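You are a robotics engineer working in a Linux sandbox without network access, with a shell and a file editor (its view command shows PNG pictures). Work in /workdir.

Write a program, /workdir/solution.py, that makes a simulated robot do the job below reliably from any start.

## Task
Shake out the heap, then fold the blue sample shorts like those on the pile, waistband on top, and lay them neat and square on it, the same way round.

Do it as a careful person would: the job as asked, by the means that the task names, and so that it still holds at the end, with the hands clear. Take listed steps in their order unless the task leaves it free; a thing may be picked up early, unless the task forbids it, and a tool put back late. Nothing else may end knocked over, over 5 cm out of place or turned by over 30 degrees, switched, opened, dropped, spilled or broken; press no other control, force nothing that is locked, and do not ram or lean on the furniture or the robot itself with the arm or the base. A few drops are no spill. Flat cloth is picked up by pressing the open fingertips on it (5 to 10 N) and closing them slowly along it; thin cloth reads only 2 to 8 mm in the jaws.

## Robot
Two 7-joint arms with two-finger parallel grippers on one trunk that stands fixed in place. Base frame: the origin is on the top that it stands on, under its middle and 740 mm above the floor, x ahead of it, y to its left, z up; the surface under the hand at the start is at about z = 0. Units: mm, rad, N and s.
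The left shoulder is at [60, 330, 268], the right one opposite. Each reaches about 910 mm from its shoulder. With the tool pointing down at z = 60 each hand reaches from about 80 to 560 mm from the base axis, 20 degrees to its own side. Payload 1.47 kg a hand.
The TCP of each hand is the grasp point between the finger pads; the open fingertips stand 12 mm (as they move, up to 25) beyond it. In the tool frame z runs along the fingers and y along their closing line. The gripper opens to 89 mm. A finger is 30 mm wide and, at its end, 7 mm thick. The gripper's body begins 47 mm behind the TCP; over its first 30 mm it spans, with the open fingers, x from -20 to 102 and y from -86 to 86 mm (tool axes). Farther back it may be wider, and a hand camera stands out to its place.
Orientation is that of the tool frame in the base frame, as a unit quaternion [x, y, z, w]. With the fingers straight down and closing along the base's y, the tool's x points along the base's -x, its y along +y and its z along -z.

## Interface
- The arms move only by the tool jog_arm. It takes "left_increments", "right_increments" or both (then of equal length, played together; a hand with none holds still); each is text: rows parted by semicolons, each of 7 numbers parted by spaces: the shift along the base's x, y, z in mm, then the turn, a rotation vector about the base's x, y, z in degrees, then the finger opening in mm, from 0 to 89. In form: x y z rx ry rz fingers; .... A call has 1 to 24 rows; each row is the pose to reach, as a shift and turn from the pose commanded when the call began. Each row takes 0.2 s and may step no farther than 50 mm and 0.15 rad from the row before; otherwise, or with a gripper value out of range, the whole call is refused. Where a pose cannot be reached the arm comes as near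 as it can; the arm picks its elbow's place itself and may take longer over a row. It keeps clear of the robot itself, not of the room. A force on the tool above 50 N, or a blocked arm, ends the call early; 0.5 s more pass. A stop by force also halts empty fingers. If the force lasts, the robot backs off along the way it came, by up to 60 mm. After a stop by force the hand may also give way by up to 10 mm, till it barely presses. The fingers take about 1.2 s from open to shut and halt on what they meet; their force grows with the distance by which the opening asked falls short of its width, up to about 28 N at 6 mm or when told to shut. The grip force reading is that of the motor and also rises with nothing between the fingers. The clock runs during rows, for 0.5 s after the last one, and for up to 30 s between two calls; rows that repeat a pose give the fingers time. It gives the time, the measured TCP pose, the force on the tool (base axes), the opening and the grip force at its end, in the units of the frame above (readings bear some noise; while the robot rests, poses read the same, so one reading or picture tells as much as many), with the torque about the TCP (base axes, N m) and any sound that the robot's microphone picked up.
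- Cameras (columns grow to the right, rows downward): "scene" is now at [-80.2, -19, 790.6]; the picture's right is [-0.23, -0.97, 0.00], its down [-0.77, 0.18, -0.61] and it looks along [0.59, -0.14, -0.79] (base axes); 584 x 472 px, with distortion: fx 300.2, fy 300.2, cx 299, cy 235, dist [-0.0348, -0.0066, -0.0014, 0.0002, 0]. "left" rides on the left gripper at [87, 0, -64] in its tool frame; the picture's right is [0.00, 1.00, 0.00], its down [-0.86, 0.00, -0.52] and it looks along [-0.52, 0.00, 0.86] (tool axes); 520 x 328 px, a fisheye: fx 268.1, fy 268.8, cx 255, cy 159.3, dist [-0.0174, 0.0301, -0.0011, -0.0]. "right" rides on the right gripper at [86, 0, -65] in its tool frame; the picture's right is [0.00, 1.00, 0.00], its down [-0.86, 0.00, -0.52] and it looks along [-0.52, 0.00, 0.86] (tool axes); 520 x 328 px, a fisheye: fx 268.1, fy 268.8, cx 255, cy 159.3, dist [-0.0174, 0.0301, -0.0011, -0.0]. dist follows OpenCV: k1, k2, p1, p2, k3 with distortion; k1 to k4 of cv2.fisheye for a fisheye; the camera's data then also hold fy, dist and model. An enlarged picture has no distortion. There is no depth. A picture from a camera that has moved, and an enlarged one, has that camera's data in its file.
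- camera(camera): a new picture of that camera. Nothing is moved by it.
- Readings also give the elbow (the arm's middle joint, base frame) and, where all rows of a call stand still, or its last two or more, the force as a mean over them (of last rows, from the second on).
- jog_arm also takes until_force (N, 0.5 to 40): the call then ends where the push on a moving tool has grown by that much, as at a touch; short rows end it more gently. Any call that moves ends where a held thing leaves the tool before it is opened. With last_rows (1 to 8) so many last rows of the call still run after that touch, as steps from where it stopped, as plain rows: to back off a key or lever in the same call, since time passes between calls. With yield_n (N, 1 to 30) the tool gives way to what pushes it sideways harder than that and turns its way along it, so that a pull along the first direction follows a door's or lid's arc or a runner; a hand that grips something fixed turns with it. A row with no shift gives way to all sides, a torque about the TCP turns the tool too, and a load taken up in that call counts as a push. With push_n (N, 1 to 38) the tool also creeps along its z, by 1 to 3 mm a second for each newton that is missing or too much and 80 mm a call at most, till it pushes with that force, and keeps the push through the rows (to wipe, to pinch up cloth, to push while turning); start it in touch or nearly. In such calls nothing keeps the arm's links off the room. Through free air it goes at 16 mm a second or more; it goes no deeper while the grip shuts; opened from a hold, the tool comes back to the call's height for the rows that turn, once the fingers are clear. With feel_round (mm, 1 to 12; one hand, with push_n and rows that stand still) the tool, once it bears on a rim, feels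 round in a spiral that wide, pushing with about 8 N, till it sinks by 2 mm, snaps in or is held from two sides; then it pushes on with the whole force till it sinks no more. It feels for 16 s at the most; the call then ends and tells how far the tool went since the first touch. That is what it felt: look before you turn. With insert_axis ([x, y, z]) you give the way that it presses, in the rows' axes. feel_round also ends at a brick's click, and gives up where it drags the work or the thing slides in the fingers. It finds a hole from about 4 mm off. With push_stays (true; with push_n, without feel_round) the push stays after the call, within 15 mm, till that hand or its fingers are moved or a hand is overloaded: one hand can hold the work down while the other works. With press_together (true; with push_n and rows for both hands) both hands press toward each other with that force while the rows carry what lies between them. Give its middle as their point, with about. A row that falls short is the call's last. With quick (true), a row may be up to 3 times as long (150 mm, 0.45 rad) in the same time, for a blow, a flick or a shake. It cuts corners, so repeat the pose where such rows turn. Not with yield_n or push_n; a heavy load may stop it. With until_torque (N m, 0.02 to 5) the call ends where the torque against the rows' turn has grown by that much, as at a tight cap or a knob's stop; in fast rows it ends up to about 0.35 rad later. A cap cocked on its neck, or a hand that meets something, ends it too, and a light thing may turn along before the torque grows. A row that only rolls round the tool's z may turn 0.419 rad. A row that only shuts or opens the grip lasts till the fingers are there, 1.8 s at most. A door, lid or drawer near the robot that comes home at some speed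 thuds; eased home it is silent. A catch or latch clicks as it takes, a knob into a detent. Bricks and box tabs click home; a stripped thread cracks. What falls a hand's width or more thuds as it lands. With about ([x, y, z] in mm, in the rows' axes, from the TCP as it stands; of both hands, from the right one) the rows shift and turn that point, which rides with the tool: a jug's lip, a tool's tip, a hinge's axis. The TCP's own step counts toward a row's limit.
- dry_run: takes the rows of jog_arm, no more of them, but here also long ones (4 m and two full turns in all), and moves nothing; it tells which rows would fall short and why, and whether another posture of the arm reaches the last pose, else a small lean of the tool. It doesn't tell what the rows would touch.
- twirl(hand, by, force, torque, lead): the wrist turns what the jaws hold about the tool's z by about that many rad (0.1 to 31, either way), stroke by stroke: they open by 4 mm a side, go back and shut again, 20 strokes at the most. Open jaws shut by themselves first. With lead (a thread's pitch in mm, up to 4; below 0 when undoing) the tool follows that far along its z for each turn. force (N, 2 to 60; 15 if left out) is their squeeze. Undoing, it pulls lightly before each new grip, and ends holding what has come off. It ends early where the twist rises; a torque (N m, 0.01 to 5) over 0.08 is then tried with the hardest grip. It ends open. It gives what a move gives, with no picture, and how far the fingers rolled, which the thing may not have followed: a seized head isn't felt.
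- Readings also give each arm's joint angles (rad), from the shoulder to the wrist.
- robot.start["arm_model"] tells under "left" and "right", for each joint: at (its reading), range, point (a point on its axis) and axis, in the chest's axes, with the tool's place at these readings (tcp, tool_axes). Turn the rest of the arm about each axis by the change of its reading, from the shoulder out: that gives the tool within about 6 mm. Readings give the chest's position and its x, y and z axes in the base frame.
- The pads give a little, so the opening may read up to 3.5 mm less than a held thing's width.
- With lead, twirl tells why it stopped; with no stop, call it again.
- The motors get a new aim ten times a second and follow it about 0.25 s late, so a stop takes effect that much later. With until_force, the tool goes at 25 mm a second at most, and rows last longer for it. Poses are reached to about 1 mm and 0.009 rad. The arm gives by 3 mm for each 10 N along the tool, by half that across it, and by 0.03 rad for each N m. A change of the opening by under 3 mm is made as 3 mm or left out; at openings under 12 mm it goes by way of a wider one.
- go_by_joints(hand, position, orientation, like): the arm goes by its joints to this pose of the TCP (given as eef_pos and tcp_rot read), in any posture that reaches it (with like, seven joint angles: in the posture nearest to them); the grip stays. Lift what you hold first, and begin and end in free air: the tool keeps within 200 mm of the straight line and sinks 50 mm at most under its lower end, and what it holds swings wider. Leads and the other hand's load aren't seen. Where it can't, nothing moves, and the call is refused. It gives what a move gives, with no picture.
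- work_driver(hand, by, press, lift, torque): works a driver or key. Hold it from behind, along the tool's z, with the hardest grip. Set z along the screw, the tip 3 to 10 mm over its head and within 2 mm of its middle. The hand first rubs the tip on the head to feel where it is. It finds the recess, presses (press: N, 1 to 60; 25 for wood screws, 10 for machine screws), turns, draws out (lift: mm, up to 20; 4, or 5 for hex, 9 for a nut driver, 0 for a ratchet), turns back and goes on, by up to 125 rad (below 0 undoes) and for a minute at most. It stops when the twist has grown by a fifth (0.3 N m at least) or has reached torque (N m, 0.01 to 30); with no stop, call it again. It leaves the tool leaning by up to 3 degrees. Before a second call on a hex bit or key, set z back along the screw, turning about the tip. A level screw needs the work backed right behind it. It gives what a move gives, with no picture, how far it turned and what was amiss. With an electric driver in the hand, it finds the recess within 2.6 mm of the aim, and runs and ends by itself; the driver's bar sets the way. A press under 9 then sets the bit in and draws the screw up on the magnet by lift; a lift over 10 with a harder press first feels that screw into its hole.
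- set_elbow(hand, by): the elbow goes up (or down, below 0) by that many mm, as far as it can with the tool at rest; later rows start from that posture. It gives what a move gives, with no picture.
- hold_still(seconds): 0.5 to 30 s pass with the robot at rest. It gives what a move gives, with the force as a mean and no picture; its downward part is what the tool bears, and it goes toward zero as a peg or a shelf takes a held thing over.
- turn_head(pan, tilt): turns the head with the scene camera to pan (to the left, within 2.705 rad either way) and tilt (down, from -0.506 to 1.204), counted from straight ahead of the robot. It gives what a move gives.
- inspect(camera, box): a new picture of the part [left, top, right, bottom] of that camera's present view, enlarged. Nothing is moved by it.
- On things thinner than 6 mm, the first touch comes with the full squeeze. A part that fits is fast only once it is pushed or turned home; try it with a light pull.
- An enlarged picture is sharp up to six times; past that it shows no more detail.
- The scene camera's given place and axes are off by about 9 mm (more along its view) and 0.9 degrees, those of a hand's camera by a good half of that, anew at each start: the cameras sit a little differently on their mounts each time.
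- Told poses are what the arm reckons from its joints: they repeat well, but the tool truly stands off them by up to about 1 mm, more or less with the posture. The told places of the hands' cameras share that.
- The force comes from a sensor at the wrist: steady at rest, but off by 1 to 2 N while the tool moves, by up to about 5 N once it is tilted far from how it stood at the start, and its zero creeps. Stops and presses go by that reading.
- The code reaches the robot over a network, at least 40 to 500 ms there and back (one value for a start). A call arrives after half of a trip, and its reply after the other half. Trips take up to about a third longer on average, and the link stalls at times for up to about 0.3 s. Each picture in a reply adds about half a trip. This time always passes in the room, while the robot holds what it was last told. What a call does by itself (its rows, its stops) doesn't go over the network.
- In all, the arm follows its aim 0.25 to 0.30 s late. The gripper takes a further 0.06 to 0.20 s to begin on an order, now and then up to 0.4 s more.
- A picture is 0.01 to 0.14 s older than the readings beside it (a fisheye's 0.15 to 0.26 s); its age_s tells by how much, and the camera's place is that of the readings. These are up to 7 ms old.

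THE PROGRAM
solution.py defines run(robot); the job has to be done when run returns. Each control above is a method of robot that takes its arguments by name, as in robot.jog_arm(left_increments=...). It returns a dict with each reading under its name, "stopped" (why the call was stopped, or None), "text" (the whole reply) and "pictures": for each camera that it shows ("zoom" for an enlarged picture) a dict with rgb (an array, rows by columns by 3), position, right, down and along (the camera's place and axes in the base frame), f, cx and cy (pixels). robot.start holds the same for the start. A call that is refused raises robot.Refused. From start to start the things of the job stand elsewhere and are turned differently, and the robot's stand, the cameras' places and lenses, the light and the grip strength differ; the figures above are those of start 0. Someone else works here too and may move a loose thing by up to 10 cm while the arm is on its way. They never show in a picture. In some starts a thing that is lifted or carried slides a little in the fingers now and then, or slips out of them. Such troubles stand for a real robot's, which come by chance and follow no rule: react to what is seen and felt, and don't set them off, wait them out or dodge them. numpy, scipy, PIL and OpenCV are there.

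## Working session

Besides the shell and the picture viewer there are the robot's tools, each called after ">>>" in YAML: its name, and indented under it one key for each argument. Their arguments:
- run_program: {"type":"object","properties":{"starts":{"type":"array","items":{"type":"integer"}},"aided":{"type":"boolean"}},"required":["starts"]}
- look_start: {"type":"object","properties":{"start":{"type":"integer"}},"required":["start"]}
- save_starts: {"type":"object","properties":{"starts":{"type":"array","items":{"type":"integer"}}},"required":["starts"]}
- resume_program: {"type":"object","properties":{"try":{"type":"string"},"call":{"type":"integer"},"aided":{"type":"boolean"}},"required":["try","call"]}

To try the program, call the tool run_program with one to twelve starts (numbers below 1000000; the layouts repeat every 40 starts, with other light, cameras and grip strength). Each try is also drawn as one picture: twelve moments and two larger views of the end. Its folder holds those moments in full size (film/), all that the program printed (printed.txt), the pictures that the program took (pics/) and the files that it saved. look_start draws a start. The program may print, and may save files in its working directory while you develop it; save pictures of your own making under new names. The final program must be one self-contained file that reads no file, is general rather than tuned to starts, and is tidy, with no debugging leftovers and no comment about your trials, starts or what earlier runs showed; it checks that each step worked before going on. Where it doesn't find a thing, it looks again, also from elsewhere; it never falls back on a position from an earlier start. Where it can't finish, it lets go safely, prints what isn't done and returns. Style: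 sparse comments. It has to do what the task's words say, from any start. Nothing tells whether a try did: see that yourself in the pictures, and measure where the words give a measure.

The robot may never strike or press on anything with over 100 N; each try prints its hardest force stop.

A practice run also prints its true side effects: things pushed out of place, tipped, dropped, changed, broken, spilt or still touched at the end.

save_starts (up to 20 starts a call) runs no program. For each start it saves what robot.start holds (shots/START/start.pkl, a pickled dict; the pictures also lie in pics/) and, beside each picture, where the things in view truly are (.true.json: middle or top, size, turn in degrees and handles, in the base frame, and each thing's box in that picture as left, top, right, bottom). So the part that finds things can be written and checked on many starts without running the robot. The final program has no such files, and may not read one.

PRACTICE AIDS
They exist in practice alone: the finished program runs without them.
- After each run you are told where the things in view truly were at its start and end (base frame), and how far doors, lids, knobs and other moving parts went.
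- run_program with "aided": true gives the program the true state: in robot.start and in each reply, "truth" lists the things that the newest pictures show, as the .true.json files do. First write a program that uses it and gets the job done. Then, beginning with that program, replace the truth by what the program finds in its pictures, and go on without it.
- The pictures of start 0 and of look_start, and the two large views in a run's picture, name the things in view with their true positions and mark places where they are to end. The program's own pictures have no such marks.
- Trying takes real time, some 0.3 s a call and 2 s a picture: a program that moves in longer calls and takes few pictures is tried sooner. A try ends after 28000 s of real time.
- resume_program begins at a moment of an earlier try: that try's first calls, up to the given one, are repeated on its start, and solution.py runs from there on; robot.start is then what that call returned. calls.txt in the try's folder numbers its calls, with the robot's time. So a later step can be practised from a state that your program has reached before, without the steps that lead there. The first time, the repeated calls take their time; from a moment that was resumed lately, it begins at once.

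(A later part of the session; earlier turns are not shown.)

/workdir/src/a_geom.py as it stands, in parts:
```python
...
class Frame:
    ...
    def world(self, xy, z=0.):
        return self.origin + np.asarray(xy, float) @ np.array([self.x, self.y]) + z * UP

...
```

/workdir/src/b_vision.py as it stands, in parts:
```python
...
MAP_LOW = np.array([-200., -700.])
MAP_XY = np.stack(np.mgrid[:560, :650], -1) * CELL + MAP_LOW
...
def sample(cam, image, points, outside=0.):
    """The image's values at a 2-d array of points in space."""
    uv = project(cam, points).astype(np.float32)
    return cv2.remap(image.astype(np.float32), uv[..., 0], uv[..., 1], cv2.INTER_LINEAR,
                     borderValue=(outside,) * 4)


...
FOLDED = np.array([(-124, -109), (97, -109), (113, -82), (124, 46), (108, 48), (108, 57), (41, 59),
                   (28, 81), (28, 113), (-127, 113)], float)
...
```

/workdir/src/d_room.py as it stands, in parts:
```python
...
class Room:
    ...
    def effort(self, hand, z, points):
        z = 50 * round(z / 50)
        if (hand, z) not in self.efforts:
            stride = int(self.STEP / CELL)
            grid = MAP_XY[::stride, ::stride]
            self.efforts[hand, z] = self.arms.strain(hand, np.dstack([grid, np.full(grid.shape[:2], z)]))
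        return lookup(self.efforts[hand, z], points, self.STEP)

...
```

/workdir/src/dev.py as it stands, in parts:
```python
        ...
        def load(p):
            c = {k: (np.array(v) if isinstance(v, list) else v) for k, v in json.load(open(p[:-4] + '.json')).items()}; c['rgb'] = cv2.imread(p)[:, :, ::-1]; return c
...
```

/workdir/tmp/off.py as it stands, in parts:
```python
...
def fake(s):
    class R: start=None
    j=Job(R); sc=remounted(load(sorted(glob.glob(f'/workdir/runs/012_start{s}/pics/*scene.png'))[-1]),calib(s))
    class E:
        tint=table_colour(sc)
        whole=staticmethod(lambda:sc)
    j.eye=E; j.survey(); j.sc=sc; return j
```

```bash
cd /workdir; cat src/c_motion.py
```

```text
# ---------------------------------------------------------------- moving

UPPER_ARM, FOREARM, TOOL, WRIST_OFFSET = 297.7, 351.2, 247., 76.
WRIST_RANGE = (215., 615.)
WALL_CLEARANCE = 142.
EXTRA_LEANS = np.arange(-60, 61, 1.5)
PARKED = {'left': np.array([450., 420., 380.]), 'right': np.array([640., -440., 380.])}
OPEN = 89


def tool_rotation(face, lean):
    """Fingers down with the hand camera toward face, then tipped by the level vector lean (degrees)."""
    upright = Rot.from_matrix(np.column_stack([way(face), way(face - 90), -UP]))
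    return Rot.from_rotvec(np.cross(lean, UP), degrees=True) * upright


def easy_face(hand, p, ridge):
    """Of the two faces that pinch up a ridge with this heading, the one that twists the wrist less."""
    return bearing(hand, p) + wrap(ridge - bearing(hand, p), 180)


def level(x, span, z):
    return {hand: (x, side * span / 2, z) for hand, side in SIDES}


def arm_shape(hand, p, leans):
    """The wrist as seen from the shoulder and the place of the raised elbow, for each lean."""
    tilt = np.radians(np.linalg.norm(leans, axis=-1, keepdims=True))
    pointing = np.sin(tilt) * unit(leans) - np.cos(tilt) * UP
    flange = p - TOOL * pointing - SHOULDER[hand]
    wrist = flange - WRIST_OFFSET * unit(np.cross(pointing, np.cross(UP, flange)))
    length = np.linalg.norm(wrist, axis=-1, keepdims=True)
    bend = np.clip((UPPER_ARM ** 2 + length ** 2 - FOREARM ** 2) / (2 * UPPER_ARM * length), -1, 1)
    rise = np.arcsin(wrist[..., 2:] / length) + np.arccos(bend)
    elbow = np.cos(rise) * unit(wrist * [1, 1, 0]) + np.sin(rise) * UP
    return wrist, SHOULDER[hand] + UPPER_ARM * elbow


class Arms:
    """Both hands, moved through waypoints (position, face, lean, opening); None keeps a value."""

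    def __init__(self, robot):
        self.robot, self.last, self.table = robot, robot.start, None
        self.opening = {hand: OPEN for hand in HANDS}

    def position(self, hand):
        return np.array(self.last[hand + '_eef_pos'], float)

    def rotation(self, hand):
        return Rot.from_quat(self.last[hand + '_tcp_rot'])

    def force(self, hand):
        return np.array(self.last[hand + '_contact_force'], float)

    def width(self, hand):
        return self.last[hand + '_width']

    def stance(self, hand):
        x, _, z = self.rotation(hand).as_matrix().T
        lean = unit(at(z, 0)) * np.degrees(np.arccos(np.clip(-z[2], -1, 1)))
        return heading(Rot.from_rotvec(np.cross(UP, lean), degrees=True).apply(x)), lean

    def leans(self, hand, p, lean=0., along=None):
        """Leans round the wished one, and by how many mm each overstretches the arm or nears the wall."""
        p = np.asarray(p, float)[..., None, :]
        out = unit((p - SHOULDER[hand]) * [1, 1, 0])
        leans = lean + EXTRA_LEANS[:, None] * (out if along is None else way(along))
        wrist, elbow = arm_shape(hand, p, leans)
        length = np.linalg.norm(wrist, axis=-1)
        excess = (np.abs(length - np.clip(length, *WRIST_RANGE)) + np.maximum(0, 130 - (wrist * out).sum(-1))
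                  + np.maximum(0, WALL_CLEARANCE - self.clearance(elbow)) / 2)
        return leans, excess + np.maximum(0, np.linalg.norm(leans, axis=-1) - 55) * 10

    def clearance(self, elbow):
        return self.table.wall - self.table.local(elbow)[..., 1] if self.table else np.inf

    def fit_lean(self, hand, p, lean=0., along=None):
        leans, excess = self.leans(hand, p, lean, along)
        return leans[np.argmin(excess + 0.2 * np.abs(EXTRA_LEANS))]

    def strain(self, hand, p):
        """The lean in degrees that places need, with a surcharge next to the robot's own parts."""
        parts = ((SHOULDER[hand], 190 - p[..., 2] / 15), (SHOULDER[OTHER[hand]], 280), (np.zeros(3), 190))
        crowding = sum(np.maximum(0, room - np.linalg.norm((p - part)[..., :2], axis=-1)) for part, room in parts)
        crowding += np.maximum(0, 160 - p[..., 0])
        return crowding + np.min(6 * self.leans(hand, p)[1] + np.abs(EXTRA_LEANS), axis=-1)

    def jog(self, paths, **options):
        """Plays rows (position, rotation, opening); False if the arms did not get through them."""
        for first in range(0, len(next(iter(paths.values()))), 24):
            rows = {}
            for hand, path in paths.items():
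                origin, back = self.position(hand), self.rotation(hand).inv()
                part = path[first:first + 24]
                rows[hand + '_increments'] = ';'.join(
                    ' '.join(f'{v:.2f}' for v in (*(p - origin), *(q * back).as_rotvec(degrees=True), w))
                    for p, q, w in part)
                self.opening[hand] = part[-1][2]
            self.last = self.robot.jog_arm(**rows, **options)
            log_jog(self, {h: path[first:first + 24][-1] for h, path in paths.items()})  # DEV
            if self.last['stopped'] or 'out of reach' in self.last['text']:
                return False
        return True

    def move(self, routes, step=45, hold=0, **options):
        """Moves the hands together, each through its list of waypoints, by step mm a row."""
        quick = step > 48
        now = {h: (self.position(h), *self.stance(h), self.opening[h]) for h in routes}
        paths = {h: [(now[h][0], self.rotation(h), now[h][3])] for h in routes}
        for leg in zip(*routes.values()):
            goal = {}
            for h, waypoint in zip(routes, leg):
                p, face, lean, w = (old if new is None else new for old, new in zip(now[h], waypoint))
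                out = bearing(h, now[h][0])
                now[h] = (now[h][0], out + wrap(now[h][1] - out), *now[h][2:])
                out += wrap(bearing(h, p) - out)
                goal[h] = (np.array(p, float), out + wrap(face - out), self.fit_lean(h, p, lean), w)
            count = 1 + int(max(max(np.linalg.norm(goal[h][0] - now[h][0]) / step, abs(goal[h][1] - now[h][1]) / 44)
                                for h in routes) - 0.01)
            for t in np.arange(1, count + 1) / count:
                steps = {}
                for h in routes:
                    p, face, lean = (a + (b - a) * t for a, b in zip(now[h][:3], goal[h][:3]))
                    lean = self.fit_lean(h, p, lean)
                    if self.clearance(arm_shape(h, p, lean)[1]) < WALL_CLEARANCE - 24:
                        raise Retry('an elbow would come too near the wall')
                    turned = tool_rotation(face, lean)
                    steps[h] = p - paths[h][-1][0], (turned * paths[h][-1][1].inv()).as_rotvec()
                parts = 1 + int(max(np.linalg.norm(turn) for _, turn in steps.values()) / (0.4 if quick else 0.135))
                for h, (shift, turn) in steps.items():
                    p, q, _ = paths[h][-1]
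                    paths[h] += [(p + shift * u, Rot.from_rotvec(turn * u) * q, goal[h][3])
                                 for u in np.arange(1, parts + 1) / parts]
            now = goal
        if quick:
            options['quick'] = True
        return self.jog({h: path[1:] + path[-1:] * hold for h, path in paths.items()}, **options)

    def set_opening(self, hands, opening):
        self.jog({h: [(self.position(h), self.rotation(h), opening)] for h in hands})

    def unwind(self, hand, p):
        """Goes by the joints to an upright pose with the elbow on top and the wrist mid-range."""
        out = bearing(hand, p)
        swing = np.radians(out) * (1 if hand == 'right' else -1)
        self.last = self.robot.go_by_joints(
            hand=hand, position=[float(v) for v in p], like=[swing, 0, 0, 1.7, 0, 1.2, 0],
            orientation=[float(v) for v in tool_rotation(out, np.zeros(3)).as_quat()])

    def park(self, hands=HANDS):
        self.move({h: [(at(self.position(h), max(190, self.position(h)[2])), None, None, None),
                       (PARKED[h], bearing(h, PARKED[h]), 0, OPEN)] for h in hands}, step=120, hold=1)

    def span(self):
        return gap(self.position('left'), self.position('right'))

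    def across(self, place, stations, **options):
        """Carries with both hands through stations {hand: (x, y, z)}, the grips turning with their line."""
        line = heading(self.position('left') - self.position('right'))
        routes = {hand: [] for hand in HANDS}
        for station in stations:
            points = {hand: place.point(*station[hand]) for hand in HANDS}
            turn = wrap(heading(points['left'] - points['right']) - line)
            for hand, p in points.items():
                before, after = bearing(hand, self.position(hand)), bearing(hand, p)
                twist = wrap(self.stance(hand)[0] - before) + turn - wrap(after - before)
                routes[hand].append((p, after + np.clip(twist, -150, 150), 0, 0))
        return self.carry(routes, **options)

    def pinch(self, spots, opening=44):
        """Presses each hand's fingertips on its spot (position, face, lean) and closes them."""
        routes = {}
        for hand, (p, face, lean) in spots.items():
            lean = self.fit_lean(hand, p + 30 * UP, lean, along=face)
            routes[hand] = [(p + z * UP, face, lean, opening) for z in (150, 70, 30)]
        self.move({hand: route[:2] for hand, route in routes.items()}, step=100, hold=1)
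        if not self.move({hand: route[2:] for hand, route in routes.items()}, step=20):
            raise Retry('a hand did not get to the cloth')
        widths = [opening] * 3 + list(np.arange(opening, 15, -7)) + [0] * 3
        self.jog({h: [(self.position(h), self.rotation(h), w) for w in widths] for h in spots}, push_n=7)
        self.check_hold(spots)

    def check_hold(self, hands):
        if any(self.width(hand) < 0.6 for hand in hands):
            raise Retry('the cloth is not in the fingers')

    def carry(self, routes, **options):
        done = self.move(routes, **options)
        self.check_hold(routes)
        return done

    def shake(self, hands, across):
        swings = [(-45, -80), (45, 0), (-45, -80), (45, 0), (0, -80), (0, 0), (0, 0), (0, 0)]
        self.jog({h: [(self.position(h) + x * across + z * UP, self.rotation(h), 0) for x, z in swings]
                  for h in hands}, quick=True)
        self.check_hold(hands)

    def stretch(self, span):
        """Draws the hands apart to the span, or till the cloth is taut; returns the span left."""
        line = self.position('left') - self.position('right')
        extra = (span - np.linalg.norm(line)) / 2 * unit(line)
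        self.carry({h: [(self.position(h) + side * extra, None, None, 0)] for h, side in SIDES},
                   step=10, until_force=5)
        return self.span()

    def let_go(self, hands):
        self.set_opening(hands, 50)
        self.park(hands)
```

```bash
cd /workdir; cat src/d_room.py src/e_job.py; cat tmp/x2.py
```

```text
# ---------------------------------------------------------------- choosing places

PILE_TOP = 38.


def arm_gap(left, right):
    """The least distance, seen from above, between the two forearms with the hands at these places."""
    arms = [p[..., None, :] + np.array([0, 70, 140, 210])[:, None] * unit(SHOULDER[hand][:2] - p)[..., None, :]
            for hand, p in zip(HANDS, (left, right))]
    return np.linalg.norm(arms[0][..., None, :] - arms[1][..., None, :, :], axis=-1).min((-1, -2))


class Room:
    """Where on the table there is space, and how hard each hand has to lean to get there."""
    STEP = 40

    def __init__(self, arms, bare, pile):
        self.arms, self.efforts = arms, {}
        xy = arms.table.local(MAP_XY)
        top = (xy > 0).all(-1) & (xy[..., 1] < arms.table.wall)
        self.top = depth_map(top)
        self.bare = depth_map(top & bare)
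        self.pile = depth_map(polygon_mask(pile.world(FOLDED)))
        self.even = np.maximum(self.bare, self.pile - 10)
        self.ground = PILE_TOP * np.clip(1 + self.pile / 45, 0, 1)

    def effort(self, hand, z, points):
        z = 50 * round(z / 50)
        if (hand, z) not in self.efforts:
            stride = int(self.STEP / CELL)
            grid = MAP_XY[::stride, ::stride]
            self.efforts[hand, z] = self.arms.strain(hand, np.dstack([grid, np.full(grid.shape[:2], z)]))
        return lookup(self.efforts[hand, z], points, self.STEP)

    def pinch_cost(self, hand, points, margin=30):
        return (np.maximum(0, margin - lookup(self.even, points)) ** 2 / 15 + 15 * (lookup(self.pile, points) > 0)
                + self.effort(hand, 0, points) ** 2 / 15)

    def pair_cost(self, left, right, margin=30):
        return (self.pinch_cost('left', left, margin) + self.pinch_cost('right', right, margin)
                + np.maximum(0, 200 - arm_gap(left, right)) ** 2 / 10)

    def cost(self, origins, yaw, cloth=(), pair=(), pinches=(), holds=(), under=()):
        def spots(xy):
            return origins + Frame((0, 0), yaw).world(xy[:2])[:2]

        total = np.zeros(origins.shape[:-1])
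        if len(cloth):
            points = np.array([spots(xy) for xy in cloth])
            total += (60 * np.clip(0.5 - lookup(self.top, points) / 50, 0, 1).mean(0)) ** 2
            total += 60 * (lookup(self.bare, points) < 0).mean(0)
        for xy in under:
            total += np.maximum(0, 200 - lookup(self.bare, spots(xy))) / 5
        if len(pair):
            a, b = map(spots, pair)
            total += np.minimum(self.pair_cost(a, b, 55), self.pair_cost(b, a, 55))
        for hand, xy in pinches:
            total += self.pinch_cost(hand, spots(xy), 55)
        for station in holds:
            for hand, (*xy, z) in station.items():
                effort = self.effort(hand, z, spots(xy))
                total += effort ** 2 / 100 + np.maximum(0, effort - 40) ** 2 / 3
        return total

    def arrange(self, options):
        """Picks among (tag, yaw, surcharge, needs) the cheapest, and its frame.

        needs lists, in that frame, points of lying cloth, a pair of points to be pinched afterwards,
        stations {hand: (x, y, z)} that the hands pass through, and points where cloth might drop."""
        origins = np.stack(np.mgrid[130:800:15, -500:130:15], -1).astype(float)
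        best = (np.inf,)
        for tag, yaw, surcharge, needs in options:
            total = self.cost(origins, yaw, **needs) + surcharge
            if total.min() < best[0]:
                best = total.min(), tag, Frame(origins.reshape(-1, 2)[np.argmin(total)], yaw)
        log('arrange', round(best[0]), str(best[1])[:3], best[2].origin, best[2].yaw)  # DEV
        return best[1:]


# ---------------------------------------------------------------- the job

INSET = 16          # how far inside a corner the fingers close
LOW = 30            # height of the hands when they put cloth down


class Job:
    def __init__(self, robot):
        self.robot, self.arms = robot, Arms(robot)

    def get_ready(self):
        arms = self.arms
        arms.unwind('left', (450, 300, 300))
        start, rotation = arms.position('right'), arms.rotation('right')
        clear = np.array([600., -400., 330.])
        arms.jog({'right': [(start + (clear - start) * t, rotation, OPEN) for t in (1 / 3, 2 / 3, 1, 1)]}, quick=True)
        arms.unwind('right', clear)
        self.eye = Eye(self.robot)
        for spots in (((560, 20, 190), (560, -330, 190)), ((430, 250, 170), (430, -150, 220)), PARKED.values()):
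            arms.move({h: [(p, bearing(h, p), 0, OPEN)] for h, p in zip(HANDS, spots)}, step=120, hold=2)
            for hand in HANDS:
                self.eye.sight_fingers(arms.position(hand), arms.rotation(hand), arms.width(hand))
        self.eye.calibrate()
        log('fix', np.degrees(self.eye.fix[:3]) * 10, self.eye.fix[3:], len(self.eye.sightings))  # DEV
        self.survey()

    def survey(self):
        cam = self.eye.whole()
        self.cam0 = cam; save_job(self)  # DEV
        blue, green, red = colours(cam, self.eye.tint)
        bare = largest(from_above(cam, green | blue, 0))
        self.arms.table = self.arms.table or Table(bare)
        self.pile, misfit = fit_folded(largest(from_above(cam, red, 34)))
        self.room = Room(self.arms, bare, self.pile)
        log('table', self.arms.table.origin, self.arms.table.yaw, self.arms.table.wall, 'pile', self.pile.origin, self.pile.yaw, misfit)  # DEV

    def lying(self):
        near = (self.room.top > -40) & (MAP_XY[..., 0] > 40) & (np.abs(MAP_XY[..., 1] + 80) < 430)
        return Shape(self.eye, np.dstack([MAP_XY, self.room.ground + 5]), near)

    def hanging(self, place):
        """The hanging cloth, mapped with x for the depth under the hands and y along their line."""
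        depth, y = MAP_XY[..., :1], MAP_XY[..., 1:]
        surface = place.origin + y * place.y + (self.arms.position('left')[2] - depth) * UP
        return Shape(self.eye, surface, ((depth > 0) & (depth < 560) & (np.abs(y) < 340))[..., 0])

    def on_ground(self, xy, z=0.):
        return at(xy, lookup(self.room.ground, at(xy, 0)) + z)

    def take_up(self, shape, avoid=None, favour=None):
        """Pinches the most promising pair of places on the outline."""
        away = unit(shape.edge - self.eye.told['position'][:2])
        inset = INSET + 8 * np.maximum(0, -(shape.inward * away).sum(1))
        spots = shape.edge + inset[:, None] * shape.inward
        pairs, cost = shape.pairs(avoid, favour)
        total = cost + self.room.pair_cost(spots[pairs[:, 0]], spots[pairs[:, 1]])
        pair = pairs[np.argmin(total)]
        log('take', 'area', shape.area, 'cost', cost[np.argmin(total)], total.min(), 'best', cost.min())  # DEV
        snap_shape(shape, 'lie', spots[pair])  # DEV
        self.arms.pinch({h: (self.on_ground(spots[i]), easy_face(h, spots[i], heading(shape.inward[i])), 0)
                         for h, i in zip(HANDS, pair)})

    def hang(self, z, widest):
        """Lifts the cloth with both hands, draws it taut and shakes it; returns the frame under the hands."""
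        arms = self.arms
        span = min(arms.span(), widest)
        needs = dict(under=[(0, 0)], holds=[level(45, span + 100, z), level(-45, span + 100, z - 80)])
        _, place = self.room.arrange([(None, yaw, (yaw / 15) ** 2, needs) for yaw in range(-40, 41, 10)])
        arms.carry({h: [(at(arms.position(h), 160), None, None, 0)] for h in HANDS}, step=80)
        arms.across(place, [level(0, span, z)], step=80, hold=1)
        arms.across(place, [level(0, arms.stretch(widest) - 8, z)])
        arms.shake(HANDS, place.x)
        return place

    def lay(self, shape):
        """Draws the hanging cloth onto the table so that the next hold comes to lie within reach."""
        arms = self.arms
        span, length = arms.span(), min(shape.cells[:, 0].max(), 490)
        pairs, cost = shape.pairs(np.array([[0, span / 2], [0, -span / 2]]))
        pair = pairs[np.argmin(cost)]
        pair = shape.edge[pair] + INSET * shape.inward[pair]
        snap_shape(shape, 'hang', pair, arms)  # DEV
        cloth = shape.cells[np.random.default_rng(0).choice(len(shape.cells), 60)]
        options = []
        for sign in (1, -1):
            stations = [level(-sign * min(length + 20, 370), span, length + 40), level(0, span, LOW)]
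            needs = dict(cloth=cloth * [-sign, 1], pair=pair * [-sign, 1], holds=stations)
            options += [((*stations, needs['pair']), yaw, (yaw / 15) ** 2, needs) for yaw in range(-60, 61, 10)]
        (start, end, pair), place = self.room.arrange(options)
        end = {h: (x, y, self.on_ground(place.point(x, y), z)[2]) for h, (x, y, z) in end.items()}
        arms.across(place, [start], step=70, hold=2)
        arms.across(place, [end], step=55)
        held = np.array([arms.position(h)[:2] for h in HANDS])
        arms.let_go(HANDS)
        return held, place.world(pair)[:, :2]

    def sample_of(self, corners):
        cells = MAP_XY[polygon_mask(corners)]
        return cells[np.random.default_rng(0).choice(len(cells), 80)]

    def spread(self):
        """Draws the shorts, hanging by the ends of the waistband, out flat; returns their frame."""
        arms = self.arms
        span = arms.span()
        stations = [level(x, span, x + 15) for x in (430, 230)] + [level(12, span, LOW)]
        pinches = [('right', (15, -135)), ('right', (15, 135)), ('left', (15, 135)), ('right', (15, 15))]
        needs = dict(cloth=self.sample_of(WHOLE), pinches=pinches, holds=stations)
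        _, frame = self.room.arrange([(None, yaw, (yaw / 15) ** 2, needs) for yaw in range(-60, 61, 5)])
        arms.across(frame, stations[:1], step=70, hold=6)
        arms.across(frame, stations[1:], step=25)
        arms.let_go(HANDS)
        return frame

    def halve(self, frame):
        """Lays the right end of the waistband on the left one."""
        arms = self.arms
        shape = self.lying()
        left, right = (shape.corner(frame.point(0, y)) for y in (150, -150))
        frame = Frame((left + right) / 2, heading(left - right) - 90)
        reach = gap(left, right) / 2 - INSET
        snap_shape(shape, 'flat', [left, right], lines=[frame.world(WHOLE)])  # DEV
        spot = self.on_ground(frame.point(INSET + 2, -reach))
        arms.pinch({'right': (spot, easy_face('right', spot, frame.yaw), 0)})
        arms.carry({'right': [(frame.point(INSET + x, y * reach, z), None, None, 0)
                              for x, y, z in ((0, -0.8, 90), (0, 0, 130), (0, 0.7, 80), (0, 0.97, 36))]}, step=25)
        arms.let_go(['right'])
        return frame

    def lift_half(self, frame):
        arms = self.arms
        shape = self.lying()
        outer, inner = (shape.corner(frame.point(0, y), 60) for y in (150, 0))
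        frame = Frame(inner, heading(outer - inner) - 90)
        spots = {'left': frame.point(14, gap(outer, inner) - 18), 'right': frame.point(14, 18)}
        snap_shape(shape, 'half', spots.values(), lines=[frame.world(HALF)])  # DEV
        arms.pinch({h: (self.on_ground(spots[h]), frame.yaw + 90 * side, -12 * side * frame.y) for h, side in SIDES})
        return frame


def edge_spread(self, pinches=(), pair=(), yaws=range(-60, 61, 5), step=30):
    arms = self.arms
    span = arms.span()
    needs = dict(cloth=self.sample_of(WHOLE), pinches=pinches, pair=pair, holds=[level(200, span, 100), level(12, span, LOW)])
    square = arms.table.yaw - 90
    _, frame = self.room.arrange([(None, yaw, ((yaw - square) / 8) ** 2, needs) for yaw in yaws])
    x = max(arms.table.local(frame.point(0, y))[1] for y in (-200, 200)) / np.cos(np.radians(frame.yaw - square)) + 60
    log('edge at', x)
    arms.across(frame, [level(x, span, 450)], step=60, hold=3)
    arms.across(frame, [level(x, span, 150), level(x - 120, span, 90), level(12, span, LOW + 5)], step=step)
    arms.let_go(HANDS)
    return frame


def run(robot):
    job = restore(robot, '015_start0', [3, 4, -2, 0, -11, 3]); arms = job.arms
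    frame = edge_spread(job, [('right', (222, -200)), ('right', (222, 200)), ('left', (222, 200)), ('right', (222, 20))])
    shape = job.lying()
    frame, misfit = fit_outline(shape.mask, WHOLE, [frame])
    hips = [shape.edge[np.argmin(np.abs(frame.local(shape.edge)[:, 0] - 222) + 1000 * (frame.local(shape.edge)[:, 1] * s < 100))] for s in (1, -1)]
    log('misfit', misfit, frame.local(np.array(hips)))
    snap_shape(shape, 'flat', hips, lines=[frame.world(WHOLE)])
    yl, yr = frame.local(np.array(hips))[:, 1] - [16, -16]
    spot = job.on_ground(frame.point(222, yr))
    arms.pinch({'right': (spot, easy_face('right', spot, frame.yaw), 0)})
    g = job.on_ground(frame.point(222, yl))[2]
    arms.carry({'right': [(frame.point(222, y, z), None, None, 0) for y, z in ((yr * 0.75, 130), (0, 205), (yl * 0.6, 160), (yl * 0.85, 90 + g), (yl, 36 + g))]}, step=30)
    arms.let_go(['right'])
    snap_shape(job.lying(), 'half', [], lines=[frame.world(HALF)])
```

View /workdir/start0/pics/000_scene.png

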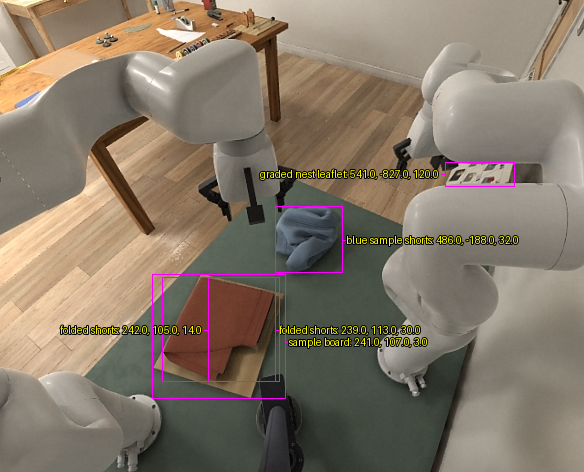

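```bash
cd /workdir; ls runs/015_start0 runs/018_start0 runs/020_start0; cat tmp/sh.sh; cat tmp/mo.py; cat tmp/off.py; nproc; free -g; cat shots/0/*.true.json 2>/dev/null | head -100; ls shots/0 shots/0/pics
```

```text
runs/015_start0:
calls.txt
film
film.png
log.txt
pics
printed.txt
solution.py
v01_lie.jpg
v01_lie.pkl
v02_lie.jpg
v02_lie.pkl
v03_hang.jpg
v03_hang.pkl
v04_lie.jpg
v04_lie.pkl
v05_hang.jpg
v05_hang.pkl
v06_flat.jpg
v06_flat.pkl

runs/018_start0:
calls.txt
film
film.png
job.pkl
log.txt
pics
printed.txt
solution.py
v01_flat.jpg
v01_flat.pkl
v02_half.jpg
v02_half.pkl
v03_hh0.jpg
v03_hh0.pkl
v04_hh0s.jpg
v04_hh0s.pkl
v05_hh-10.jpg
v05_hh-10.pkl
v06_hh10.jpg
v06_hh10.pkl

runs/020_start0:
calls.txt
film
film.png
job.pkl
log.txt
pics
printed.txt
solution.py
#!/bin/bash
# short log of a run folder
grep -v "^   truth" /workdir/runs/$1/log.txt | sed -E 's/ q .* el/ el/; s/ +/ /g; s/\. / /g; s/\.\]/]/g; s/\[ /[/g; s/-0([] ])/0\1/g' | cut -c1-${2:-150}
import sys, cv2, numpy as np
# usage: mo.py cols height files...
c=int(sys.argv[1]); H=int(sys.argv[2]); ims=[]
for f in sys.argv[3:]:
    im=cv2.imread(f); im=cv2.resize(im,(int(im.shape[1]*H/im.shape[0]),H),interpolation=cv2.INTER_CUBIC if H>im.shape[0] else cv2.INTER_AREA)
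    cv2.putText(im,f.split('/')[-1][:-4],(3,16),0,0.55,(0,255,255),1); ims.append(im)
rows=[np.hstack(ims[i:i+c]) for i in range(0,len(ims),c)]
W=max(r.shape[1] for r in rows)
cv2.imwrite('/workdir/tmp/a.jpg',np.vstack([np.pad(r,((0,0),(0,W-r.shape[1]),(0,0))) for r in rows]),[1,90])
import sys,glob,json,os,pickle
src=''.join(open('/workdir/src/'+f).read() for f in ('a_geom.py','dev.py','b_vision.py','c_motion.py','d_room.py','e_job.py'))
exec(src)
def log(*a): print(*a)
def load(p):
    c={k:(np.array(v) if isinstance(v,list) else v) for k,v in json.load(open(p[:-4]+'.json')).items()}; c['rgb']=cv2.imread(p)[:,:,::-1]; return c
def loadv(p):
    c=pickle.load(open(p,'rb')); c['rgb']=cv2.imdecode(c['rgb'],1); return c
def calib(s,use=(0,1,3,4,5)):
    fs=sorted(glob.glob(f'/workdir/runs/012_start{s}/pics/*zoom.png')); lg=json.load(open(f'/workdir/runs/012_start{s}/log.json')); S=[]
    for i,(f,(h,p,q,w)) in enumerate(zip(fs,lg)):
        if i not in use: continue
        c=load(f); p=np.array(p); R=Rot.from_quat(q); o=finger_offset(c,p,R,w)
        if o is not None: S.append((c,p+R.apply([0,0,6]),project(c,p+R.apply([0,0,6]))+o))
    return mount_error(S)
def fake(s):
    class R: start=None
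    j=Job(R); sc=remounted(load(sorted(glob.glob(f'/workdir/runs/012_start{s}/pics/*scene.png'))[-1]),calib(s))
    class E:
        tint=table_colour(sc)
        whole=staticmethod(lambda:sc)
    j.eye=E; j.survey(); j.sc=sc; return j
2
               total        used        free      shared  buff/cache   available
Mem:               3           0           3           0           0           3
Swap:              0           0           0
shots/0:
pics
start.pkl

shots/0/pics:
000_left.json
000_left.png
000_left.true.json
000_right.json
000_right.png
000_right.true.json
000_scene.json
000_scene.png
000_scene.true.json
```

```bash
cd /workdir; cat shots/0/pics/000_scene.true.json | python3 -c "import json,sys; [print(t) for t in json.load(sys.stdin)]" 2>/dev/null || cat shots/0/pics/000_scene.true.json; ls tmp pics; python3 tmp/mo.py 3 500 runs/015_start0/v05_hang.jpg runs/018_start0/v01_flat.jpg runs/018_start0/v02_half.jpg runs/018_start0/v03_hh0.jpg runs/015_start0/v06_flat.jpg runs/015_start0/v04_lie.jpg
```

```text
time_s
things
pics:

tmp:
a.jpg
col.py
el.py
geo.py
kin.py
lay.py
lib0.py
lib1.py
lw.py
m0.jpg
m12.jpg
m2.py
m24.jpg
m36.jpg
mo.py
mont.py
o
off.py
p1.py
rt.py
rv.py
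sh.sh
t1.py
t2.py
t3.py
t4.py
wb.py
wg.py
x1.py
x2.py
```

View /workdir/tmp/a.jpg

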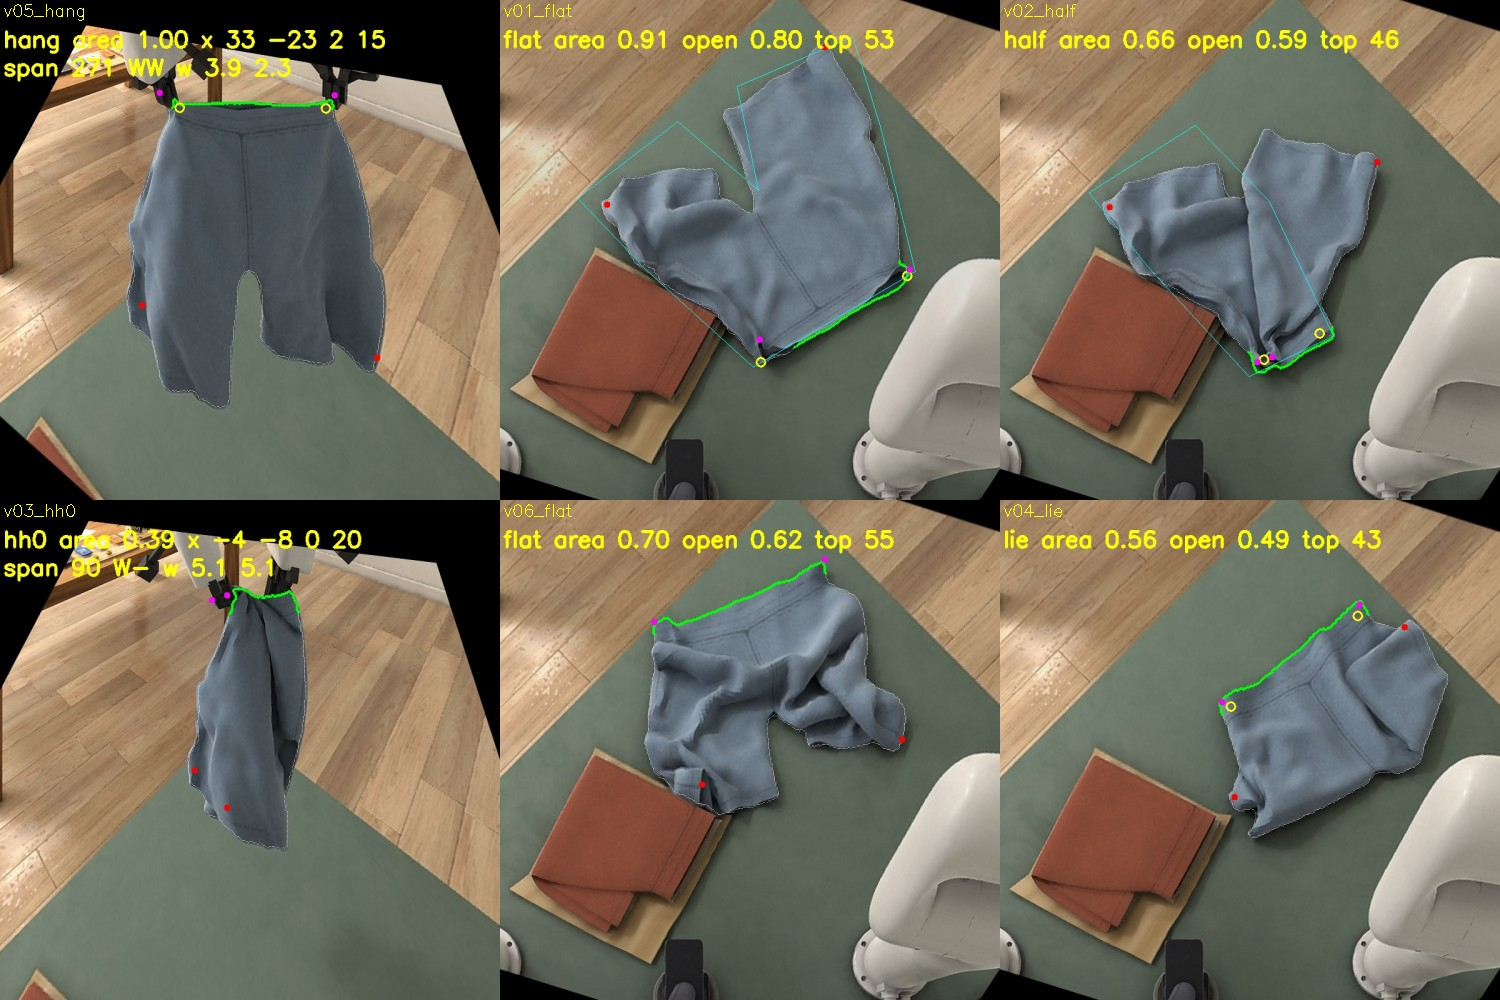

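```bash
cd /workdir; python3 -c "
import json
d=json.load(open('shots/0/pics/000_scene.true.json'))
for t in d['things']: print(t)
"; tmp/sh.sh 018_start0 | head -60; cat runs/018_start0/solution.py | tail -30
```

```text
{'name': 'blue sample shorts', 'centre': [486.0, -188.0, 32.0], 'corners': [[540.0, -95.0, 9.0], [365.0, -119.0, 14.0], [476.0, -296.0, 73.0], [583.0, -251.0, 6.0]], 'top_z': 105.0, 'own_corners': [[429.0, -188.0, 1.0], [538.0, -258.0, 2.0], [548.0, -199.0, 2.0], [459.0, -96.0, 1.0]], 'lies_open': 0.23, 'neck': [565.0, -115.0, 4.0], 'box': [275, 206, 342, 272]}
{'name': 'folded shorts', 'centre': [239.0, 113.0, 30.0], 'size': [259.0, 230.0, 16.0], 'yaw': 153.0, 'tilt': 0, 'foot_top_z': [22.0, 38.0], 'box': [162, 277, 275, 381]}
{'name': 'folded shorts', 'centre': [242.0, 105.0, 14.0], 'size': [259.0, 230.0, 16.0], 'yaw': 151.0, 'tilt': 0, 'foot_top_z': [6.0, 22.0], 'box': [208, 277, 279, 381]}
{'name': 'sample board', 'centre': [241.0, 107.0, 3.0], 'size': [280.0, 260.0, 6.0], 'yaw': 152.0, 'tilt': 0, 'foot_top_z': [0.0, 6.0], 'box': [152, 274, 285, 398]}
{'name': 'graded nest leaflet', 'centre': [541.0, -827.0, 120.0], 'size': [380.0, 178.0, 239.0], 'yaw': 135.0, 'tilt': 0, 'foot_top_z': [0.0, 239.0], 'box': [445, 162, 514, 186]}
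table [812 -160 0] 135.0 790.5453813665604 pile [238 112 0] 152.02379503691094 1.390011689242433
arrange 27 Non [295 -230 0] 30.0
l t90.5 [599 103 445] err [-1 1 0] face -111 [11 -5] F [1 0 -1] w 3.5 g 27.8 el-672 377s
r t90.5 [735 -133 445] err [-1 1 0] face -19 [32 9] F [0 0 -1] w 2.0 g 27.9 el-281 377s
l t95.9 [252 -98 47] err [0 -1 1] face -111 [0 0] F [2 0 0] w 3.5 g 28.3 el-605 405s
r t95.9 [388 -333 47] err [0 0 0] face -19 [-2 0] F [0 1 0] w 2.0 g 27.7 el-161 405s
l t96.6 [237 -106 30] err [1 -1 4] face -111 [0 0] F [3 1 7] w 3.9 g 27.6 el-601 410s
r t96.6 [373 -342 30] err [2 0 3] face -19 [0 0] F [0 2 5] w 2.0 g 27.8 el-160 410s
l t99.5 [238 -108 34] err [0 -1 2] face -111 [0 0] F [0 0 0] w 49.1 g 0.1 el-601 423s
r t99.5 [375 -341 33] err [0 0 1] face -19 [0 0] F [0 0 0] w 49.5 g 0.1 el-159 423s
l t102.9 [450 420 380] err [-1 3 -6] face 13 [-1 -1] F [0 0 0] w 88.9 g 0.0 el-588 431s
r t102.9 [640 -440 380] err [-2 -1 -4] face -10 [3 0] F [0 0 0] w 88.5 g 0.1 el-231 431s
r t105.7 [365 -329 70] err [-1 0 0] face 30 [-15 -1] F [0 0 0] w 43.7 g 0.1 el-164 437s
r t106.9 [365 -329 30] err [0 0 -1] face 30 [-1 -1] F [0 0 0] w 43.7 g 0.0 el-162 440s
r t112.0 [366 -329 29] err [2 1 -2] face 31 [-1 -1] F [0 1 7] w 5.1 g 27.8 el-164 464s
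r t115.8 [244 -127 36] err [-1 -1 -1] face 31 [-30 -6] F [0 -2 6] w 4.7 g 27.9 el-225 482s
r t118.2 [242 -127 35] err [0 0 0] face 31 [-30 -6] F [0 1 2] w 49.9 g 0.0 el-224 491s
r t120.4 [640 -440 380] err [-1 -1 -2] face -11 [3 0] F [0 0 0] w 88.9 g 0.1 el-232 499s
l t125.0 [224 -122 70] err [0 0 0] face 116 [5 -11] F [1 0 0] w 44.5 g 0.1 el-570 506s
r t125.0 [267 -212 70] err [0 1 0] face -64 [-28 34] F [0 0 0] w 44.1 g 0.1 el-163 506s
l t126.1 [224 -122 30] err [0 -1 1] face 115 [5 -11] F [0 1 1] w 44.5 g 0.2 el-563 510s
r t126.1 [267 -212 30] err [0 0 2] face -64 [-19 39] F [-1 1 6] w 44.1 g 0.4 el-176 510s
l t130.7 [225 -123 31] err [1 -3 2] face 115 [6 -11] F [2 0 8] w 10.1 g 27.1 el-562 539s
r t130.7 [267 -212 32] err [2 0 1] face -65 [-18 40] F [2 2 11] w 8.2 g 27.2 el-176 539s
l t136.1 [259 -110 107] err [-1 -3 -1] face -85 [6 -13] F [2 -12 -1] w 5.1 g 27.7 el-570 578s
r t136.1 [301 -196 107] err [-3 4 -3] face -64 [-30 17] F [-1 12 -1] w 8.2 g 27.1 el-164 578s
l t138.9 [291 -95 181] err [-36 -29 -36] face -24 [8 -10] F [1 0 0] w 5.1 g 27.4 el-575 597s
r t138.9 [333 -181 181] err [-13 4 -41] face -67 [-35 6] F [0 0 -2] w 5.1 g 20.1 el-186 597s
 ['stopped in row 12 (left hand): the force on the tool passed its limit at 54 N (the readings are from after the stop) (hand on the other arm); the c
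l t144.3 [520 -102 470] err [-7 -8 1] face 89 [10 -23] F [-3 -8 0] w 5.1 g 27.8 el-598 634s
r t144.3 [520 -198 470] err [0 4 0] face -90 [0 12] F [4 9 -2] w 5.1 g 20.3 el-196 634s
l t145.4 [520 -102 470] err [-1 -2 0] face 90 [11 -23] F [-3 -12 -1] w 5.1 g 28.0 el-596 642s
r t145.4 [520 -198 470] err [0 4 1] face -90 [0 12] F [4 13 -1] w 5.1 g 20.5 el-198 642s
l t149.9 [519 -104 470] err [3 4 0] face 90 [11 -22] F [-1 -7 -1] w 4.7 g 27.5 el-593 674s
r t149.9 [520 -194 471] err [0 -3 0] face -90 [0 12] F [2 8 -1] w 5.1 g 20.1 el-198 674s
l t152.4 [520 -103 462] err [0 0 2] face 90 [4 -26] F [0 -8 0] w 4.7 g 28.0 el-603 690s
r t152.4 [520 -197 478] err [0 0 -1] face -90 [0 2] F [1 9 -3] w 5.1 g 21.1 el-219 690s
l t157.1 [520 -103 464] err [0 1 0] face 90 [5 -26] F [0 -8 0] w 4.7 g 27.9 el-599 715s
r t157.1 [520 -197 478] err [0 0 0] face -90 [0 2] F [1 8 -3] w 5.5 g 21.5 el-220 715s
l t159.8 [520 -103 478] err [1 1 -2] face 90 [16 -17] F [-1 -5 -2] w 4.7 g 28.3 el-580 731s
r t159.8 [520 -197 462] err [0 -2 2] face -90 [0 22] F [2 6 0] w 5.5 g 21.1 el-182 731s
l t163.8 [521 -102 476] err [0 0 -1] face 90 [16 -17] F [-1 -5 -2] w 4.7 g 27.6 el-578 756s
r t163.8 [520 -199 464] err [0 0 0] face -90 [0 22] F [2 5 0] w 5.5 g 20.4 el-182 756s
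        shape = self.lying()
        outer, inner = (shape.corner(frame.point(0, y), 60) for y in (150, 0))
        frame = Frame(inner, heading(outer - inner) - 90)
        spots = {'left': frame.point(14, gap(outer, inner) - 18), 'right': frame.point(14, 18)}
        snap_shape(shape, 'half', spots.values(), lines=[frame.world(HALF)])  # DEV
        arms.pinch({h: (self.on_ground(spots[h]), frame.yaw + 90 * side, -12 * side * frame.y) for h, side in SIDES})
        return frame


def half_pose(place, x, span, z, tilt, lean=12):
    t = np.radians(tilt)
    return {h: (place.point(x, side * span / 2 * np.cos(t), z + side * span / 2 * np.sin(t)), place.yaw + 90 * side, (tilt - lean * side) * place.y, 0) for h, side in SIDES}


def run(robot):
    job = restore(robot, '015_start0', [3, 4, -2, 0, -11, 3]); arms = job.arms
    frame = job.spread()
    frame = job.halve(frame)
    frame = job.lift_half(frame)
    span = arms.span()
    arms.carry({h: [w] for h, w in half_pose(Frame((arms.position('left') + arms.position('right')) / 2, frame.yaw), 80, span, 200, 0).items()}, step=30)
    place = Frame((520, -150), 0)
    arms.carry({h: [w] for h, w in half_pose(place, 0, span, 470, 0).items()}, step=40, hold=5)
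    snap_shape(job.hanging(place), 'hh0', [], arms)
    arms.shake(HANDS, place.x)
    snap_shape(job.hanging(place), 'hh0s', [], arms)
    for tilt in (-10, 10):
        arms.carry({h: [w] for h, w in half_pose(place, 0, span, 470, tilt).items()}, step=40, hold=5)
        arms.shake(HANDS, place.x)
        snap_shape(job.hanging(place), 'hh%d' % tilt, [], arms)
```

```bash
cd /workdir; ls runs | grep 012; cat > tmp/lay2.py <<'E'
exec(open('/workdir/tmp/off.py').read())
save_job=lambda j:None
out=[]
for s in map(int,sys.argv[1:]):
    j=fake(s)
    S=np.dstack([MAP_XY,np.zeros(MAP_XY.shape[:2])])
    im=sample(j.sc,j.sc['rgb'],S)[...,::-1].astype(np.uint8).copy()
    px=lambda p:(int((p[1]-MAP_LOW[1])/2),int((p[0]-MAP_LOW[0])/2))
    for h,col in (('left',(255,128,0)),('right',(0,128,255))):
        e=j.room.effort(h,0,MAP_XY)
        for lv,th in ((3,1),(30,2)):
            cs,_=cv2.findContours((e<lv).astype(np.uint8),cv2.RETR_LIST,cv2.CHAIN_APPROX_NONE); cv2.drawContours(im,cs,-1,col,th)
    cv2.polylines(im,[np.array([px(p) for p in j.pile.world(FOLDED)])],True,(255,255,255),1)
    for x in range(0,900,100):
        for y in range(-600,600,100): cv2.circle(im,px((x,y)),3 if x==0 or y==0 else 1,(255,255,255),-1)
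    im=im[50:560,30:600][::-1,::-1].copy(); cv2.imwrite(f'/workdir/tmp/o/L{s}.jpg',im)
E
python3 tmp/lay2.py 0 1 3 13 22 35 2>&1 | tail -8; python3 tmp/mo.py 3 510 tmp/o/L{0,1,3,13,22,35}.jpg
```

```text
012_start0
012_start1
012_start11
012_start13
012_start2
012_start22
012_start27
012_start29
012_start3
012_start32
012_start35
012_start39
table [ 811. -159.    0.] 135.0 790.5453813665604 pile [237. 114.   0.] 151.65078549070068 1.364232561537556
table [ 842. -123.    0.] 134.5 795.8900512754403 pile [232. 149.   0.] 148.89234971931424 1.6836539314687413
table [ 556. -388.    0.] 90.0 756.0 pile [303. 151.   0.] 81.07514897394316 2.105055643353188
table [ 560. -388.    0.] 90.0 760.0 pile [322. 272.   0.] 71.30332942758025 2.3378779391311215
table [ 560. -388.    0.] 90.0 760.0 pile [314. 146.   0.] 103.52182178073616 1.8542419215255992
table [ 558. -388.    0.] 90.0 758.0 pile [309. 157.   0.] 92.07450469227462 2.1754040764809695
```

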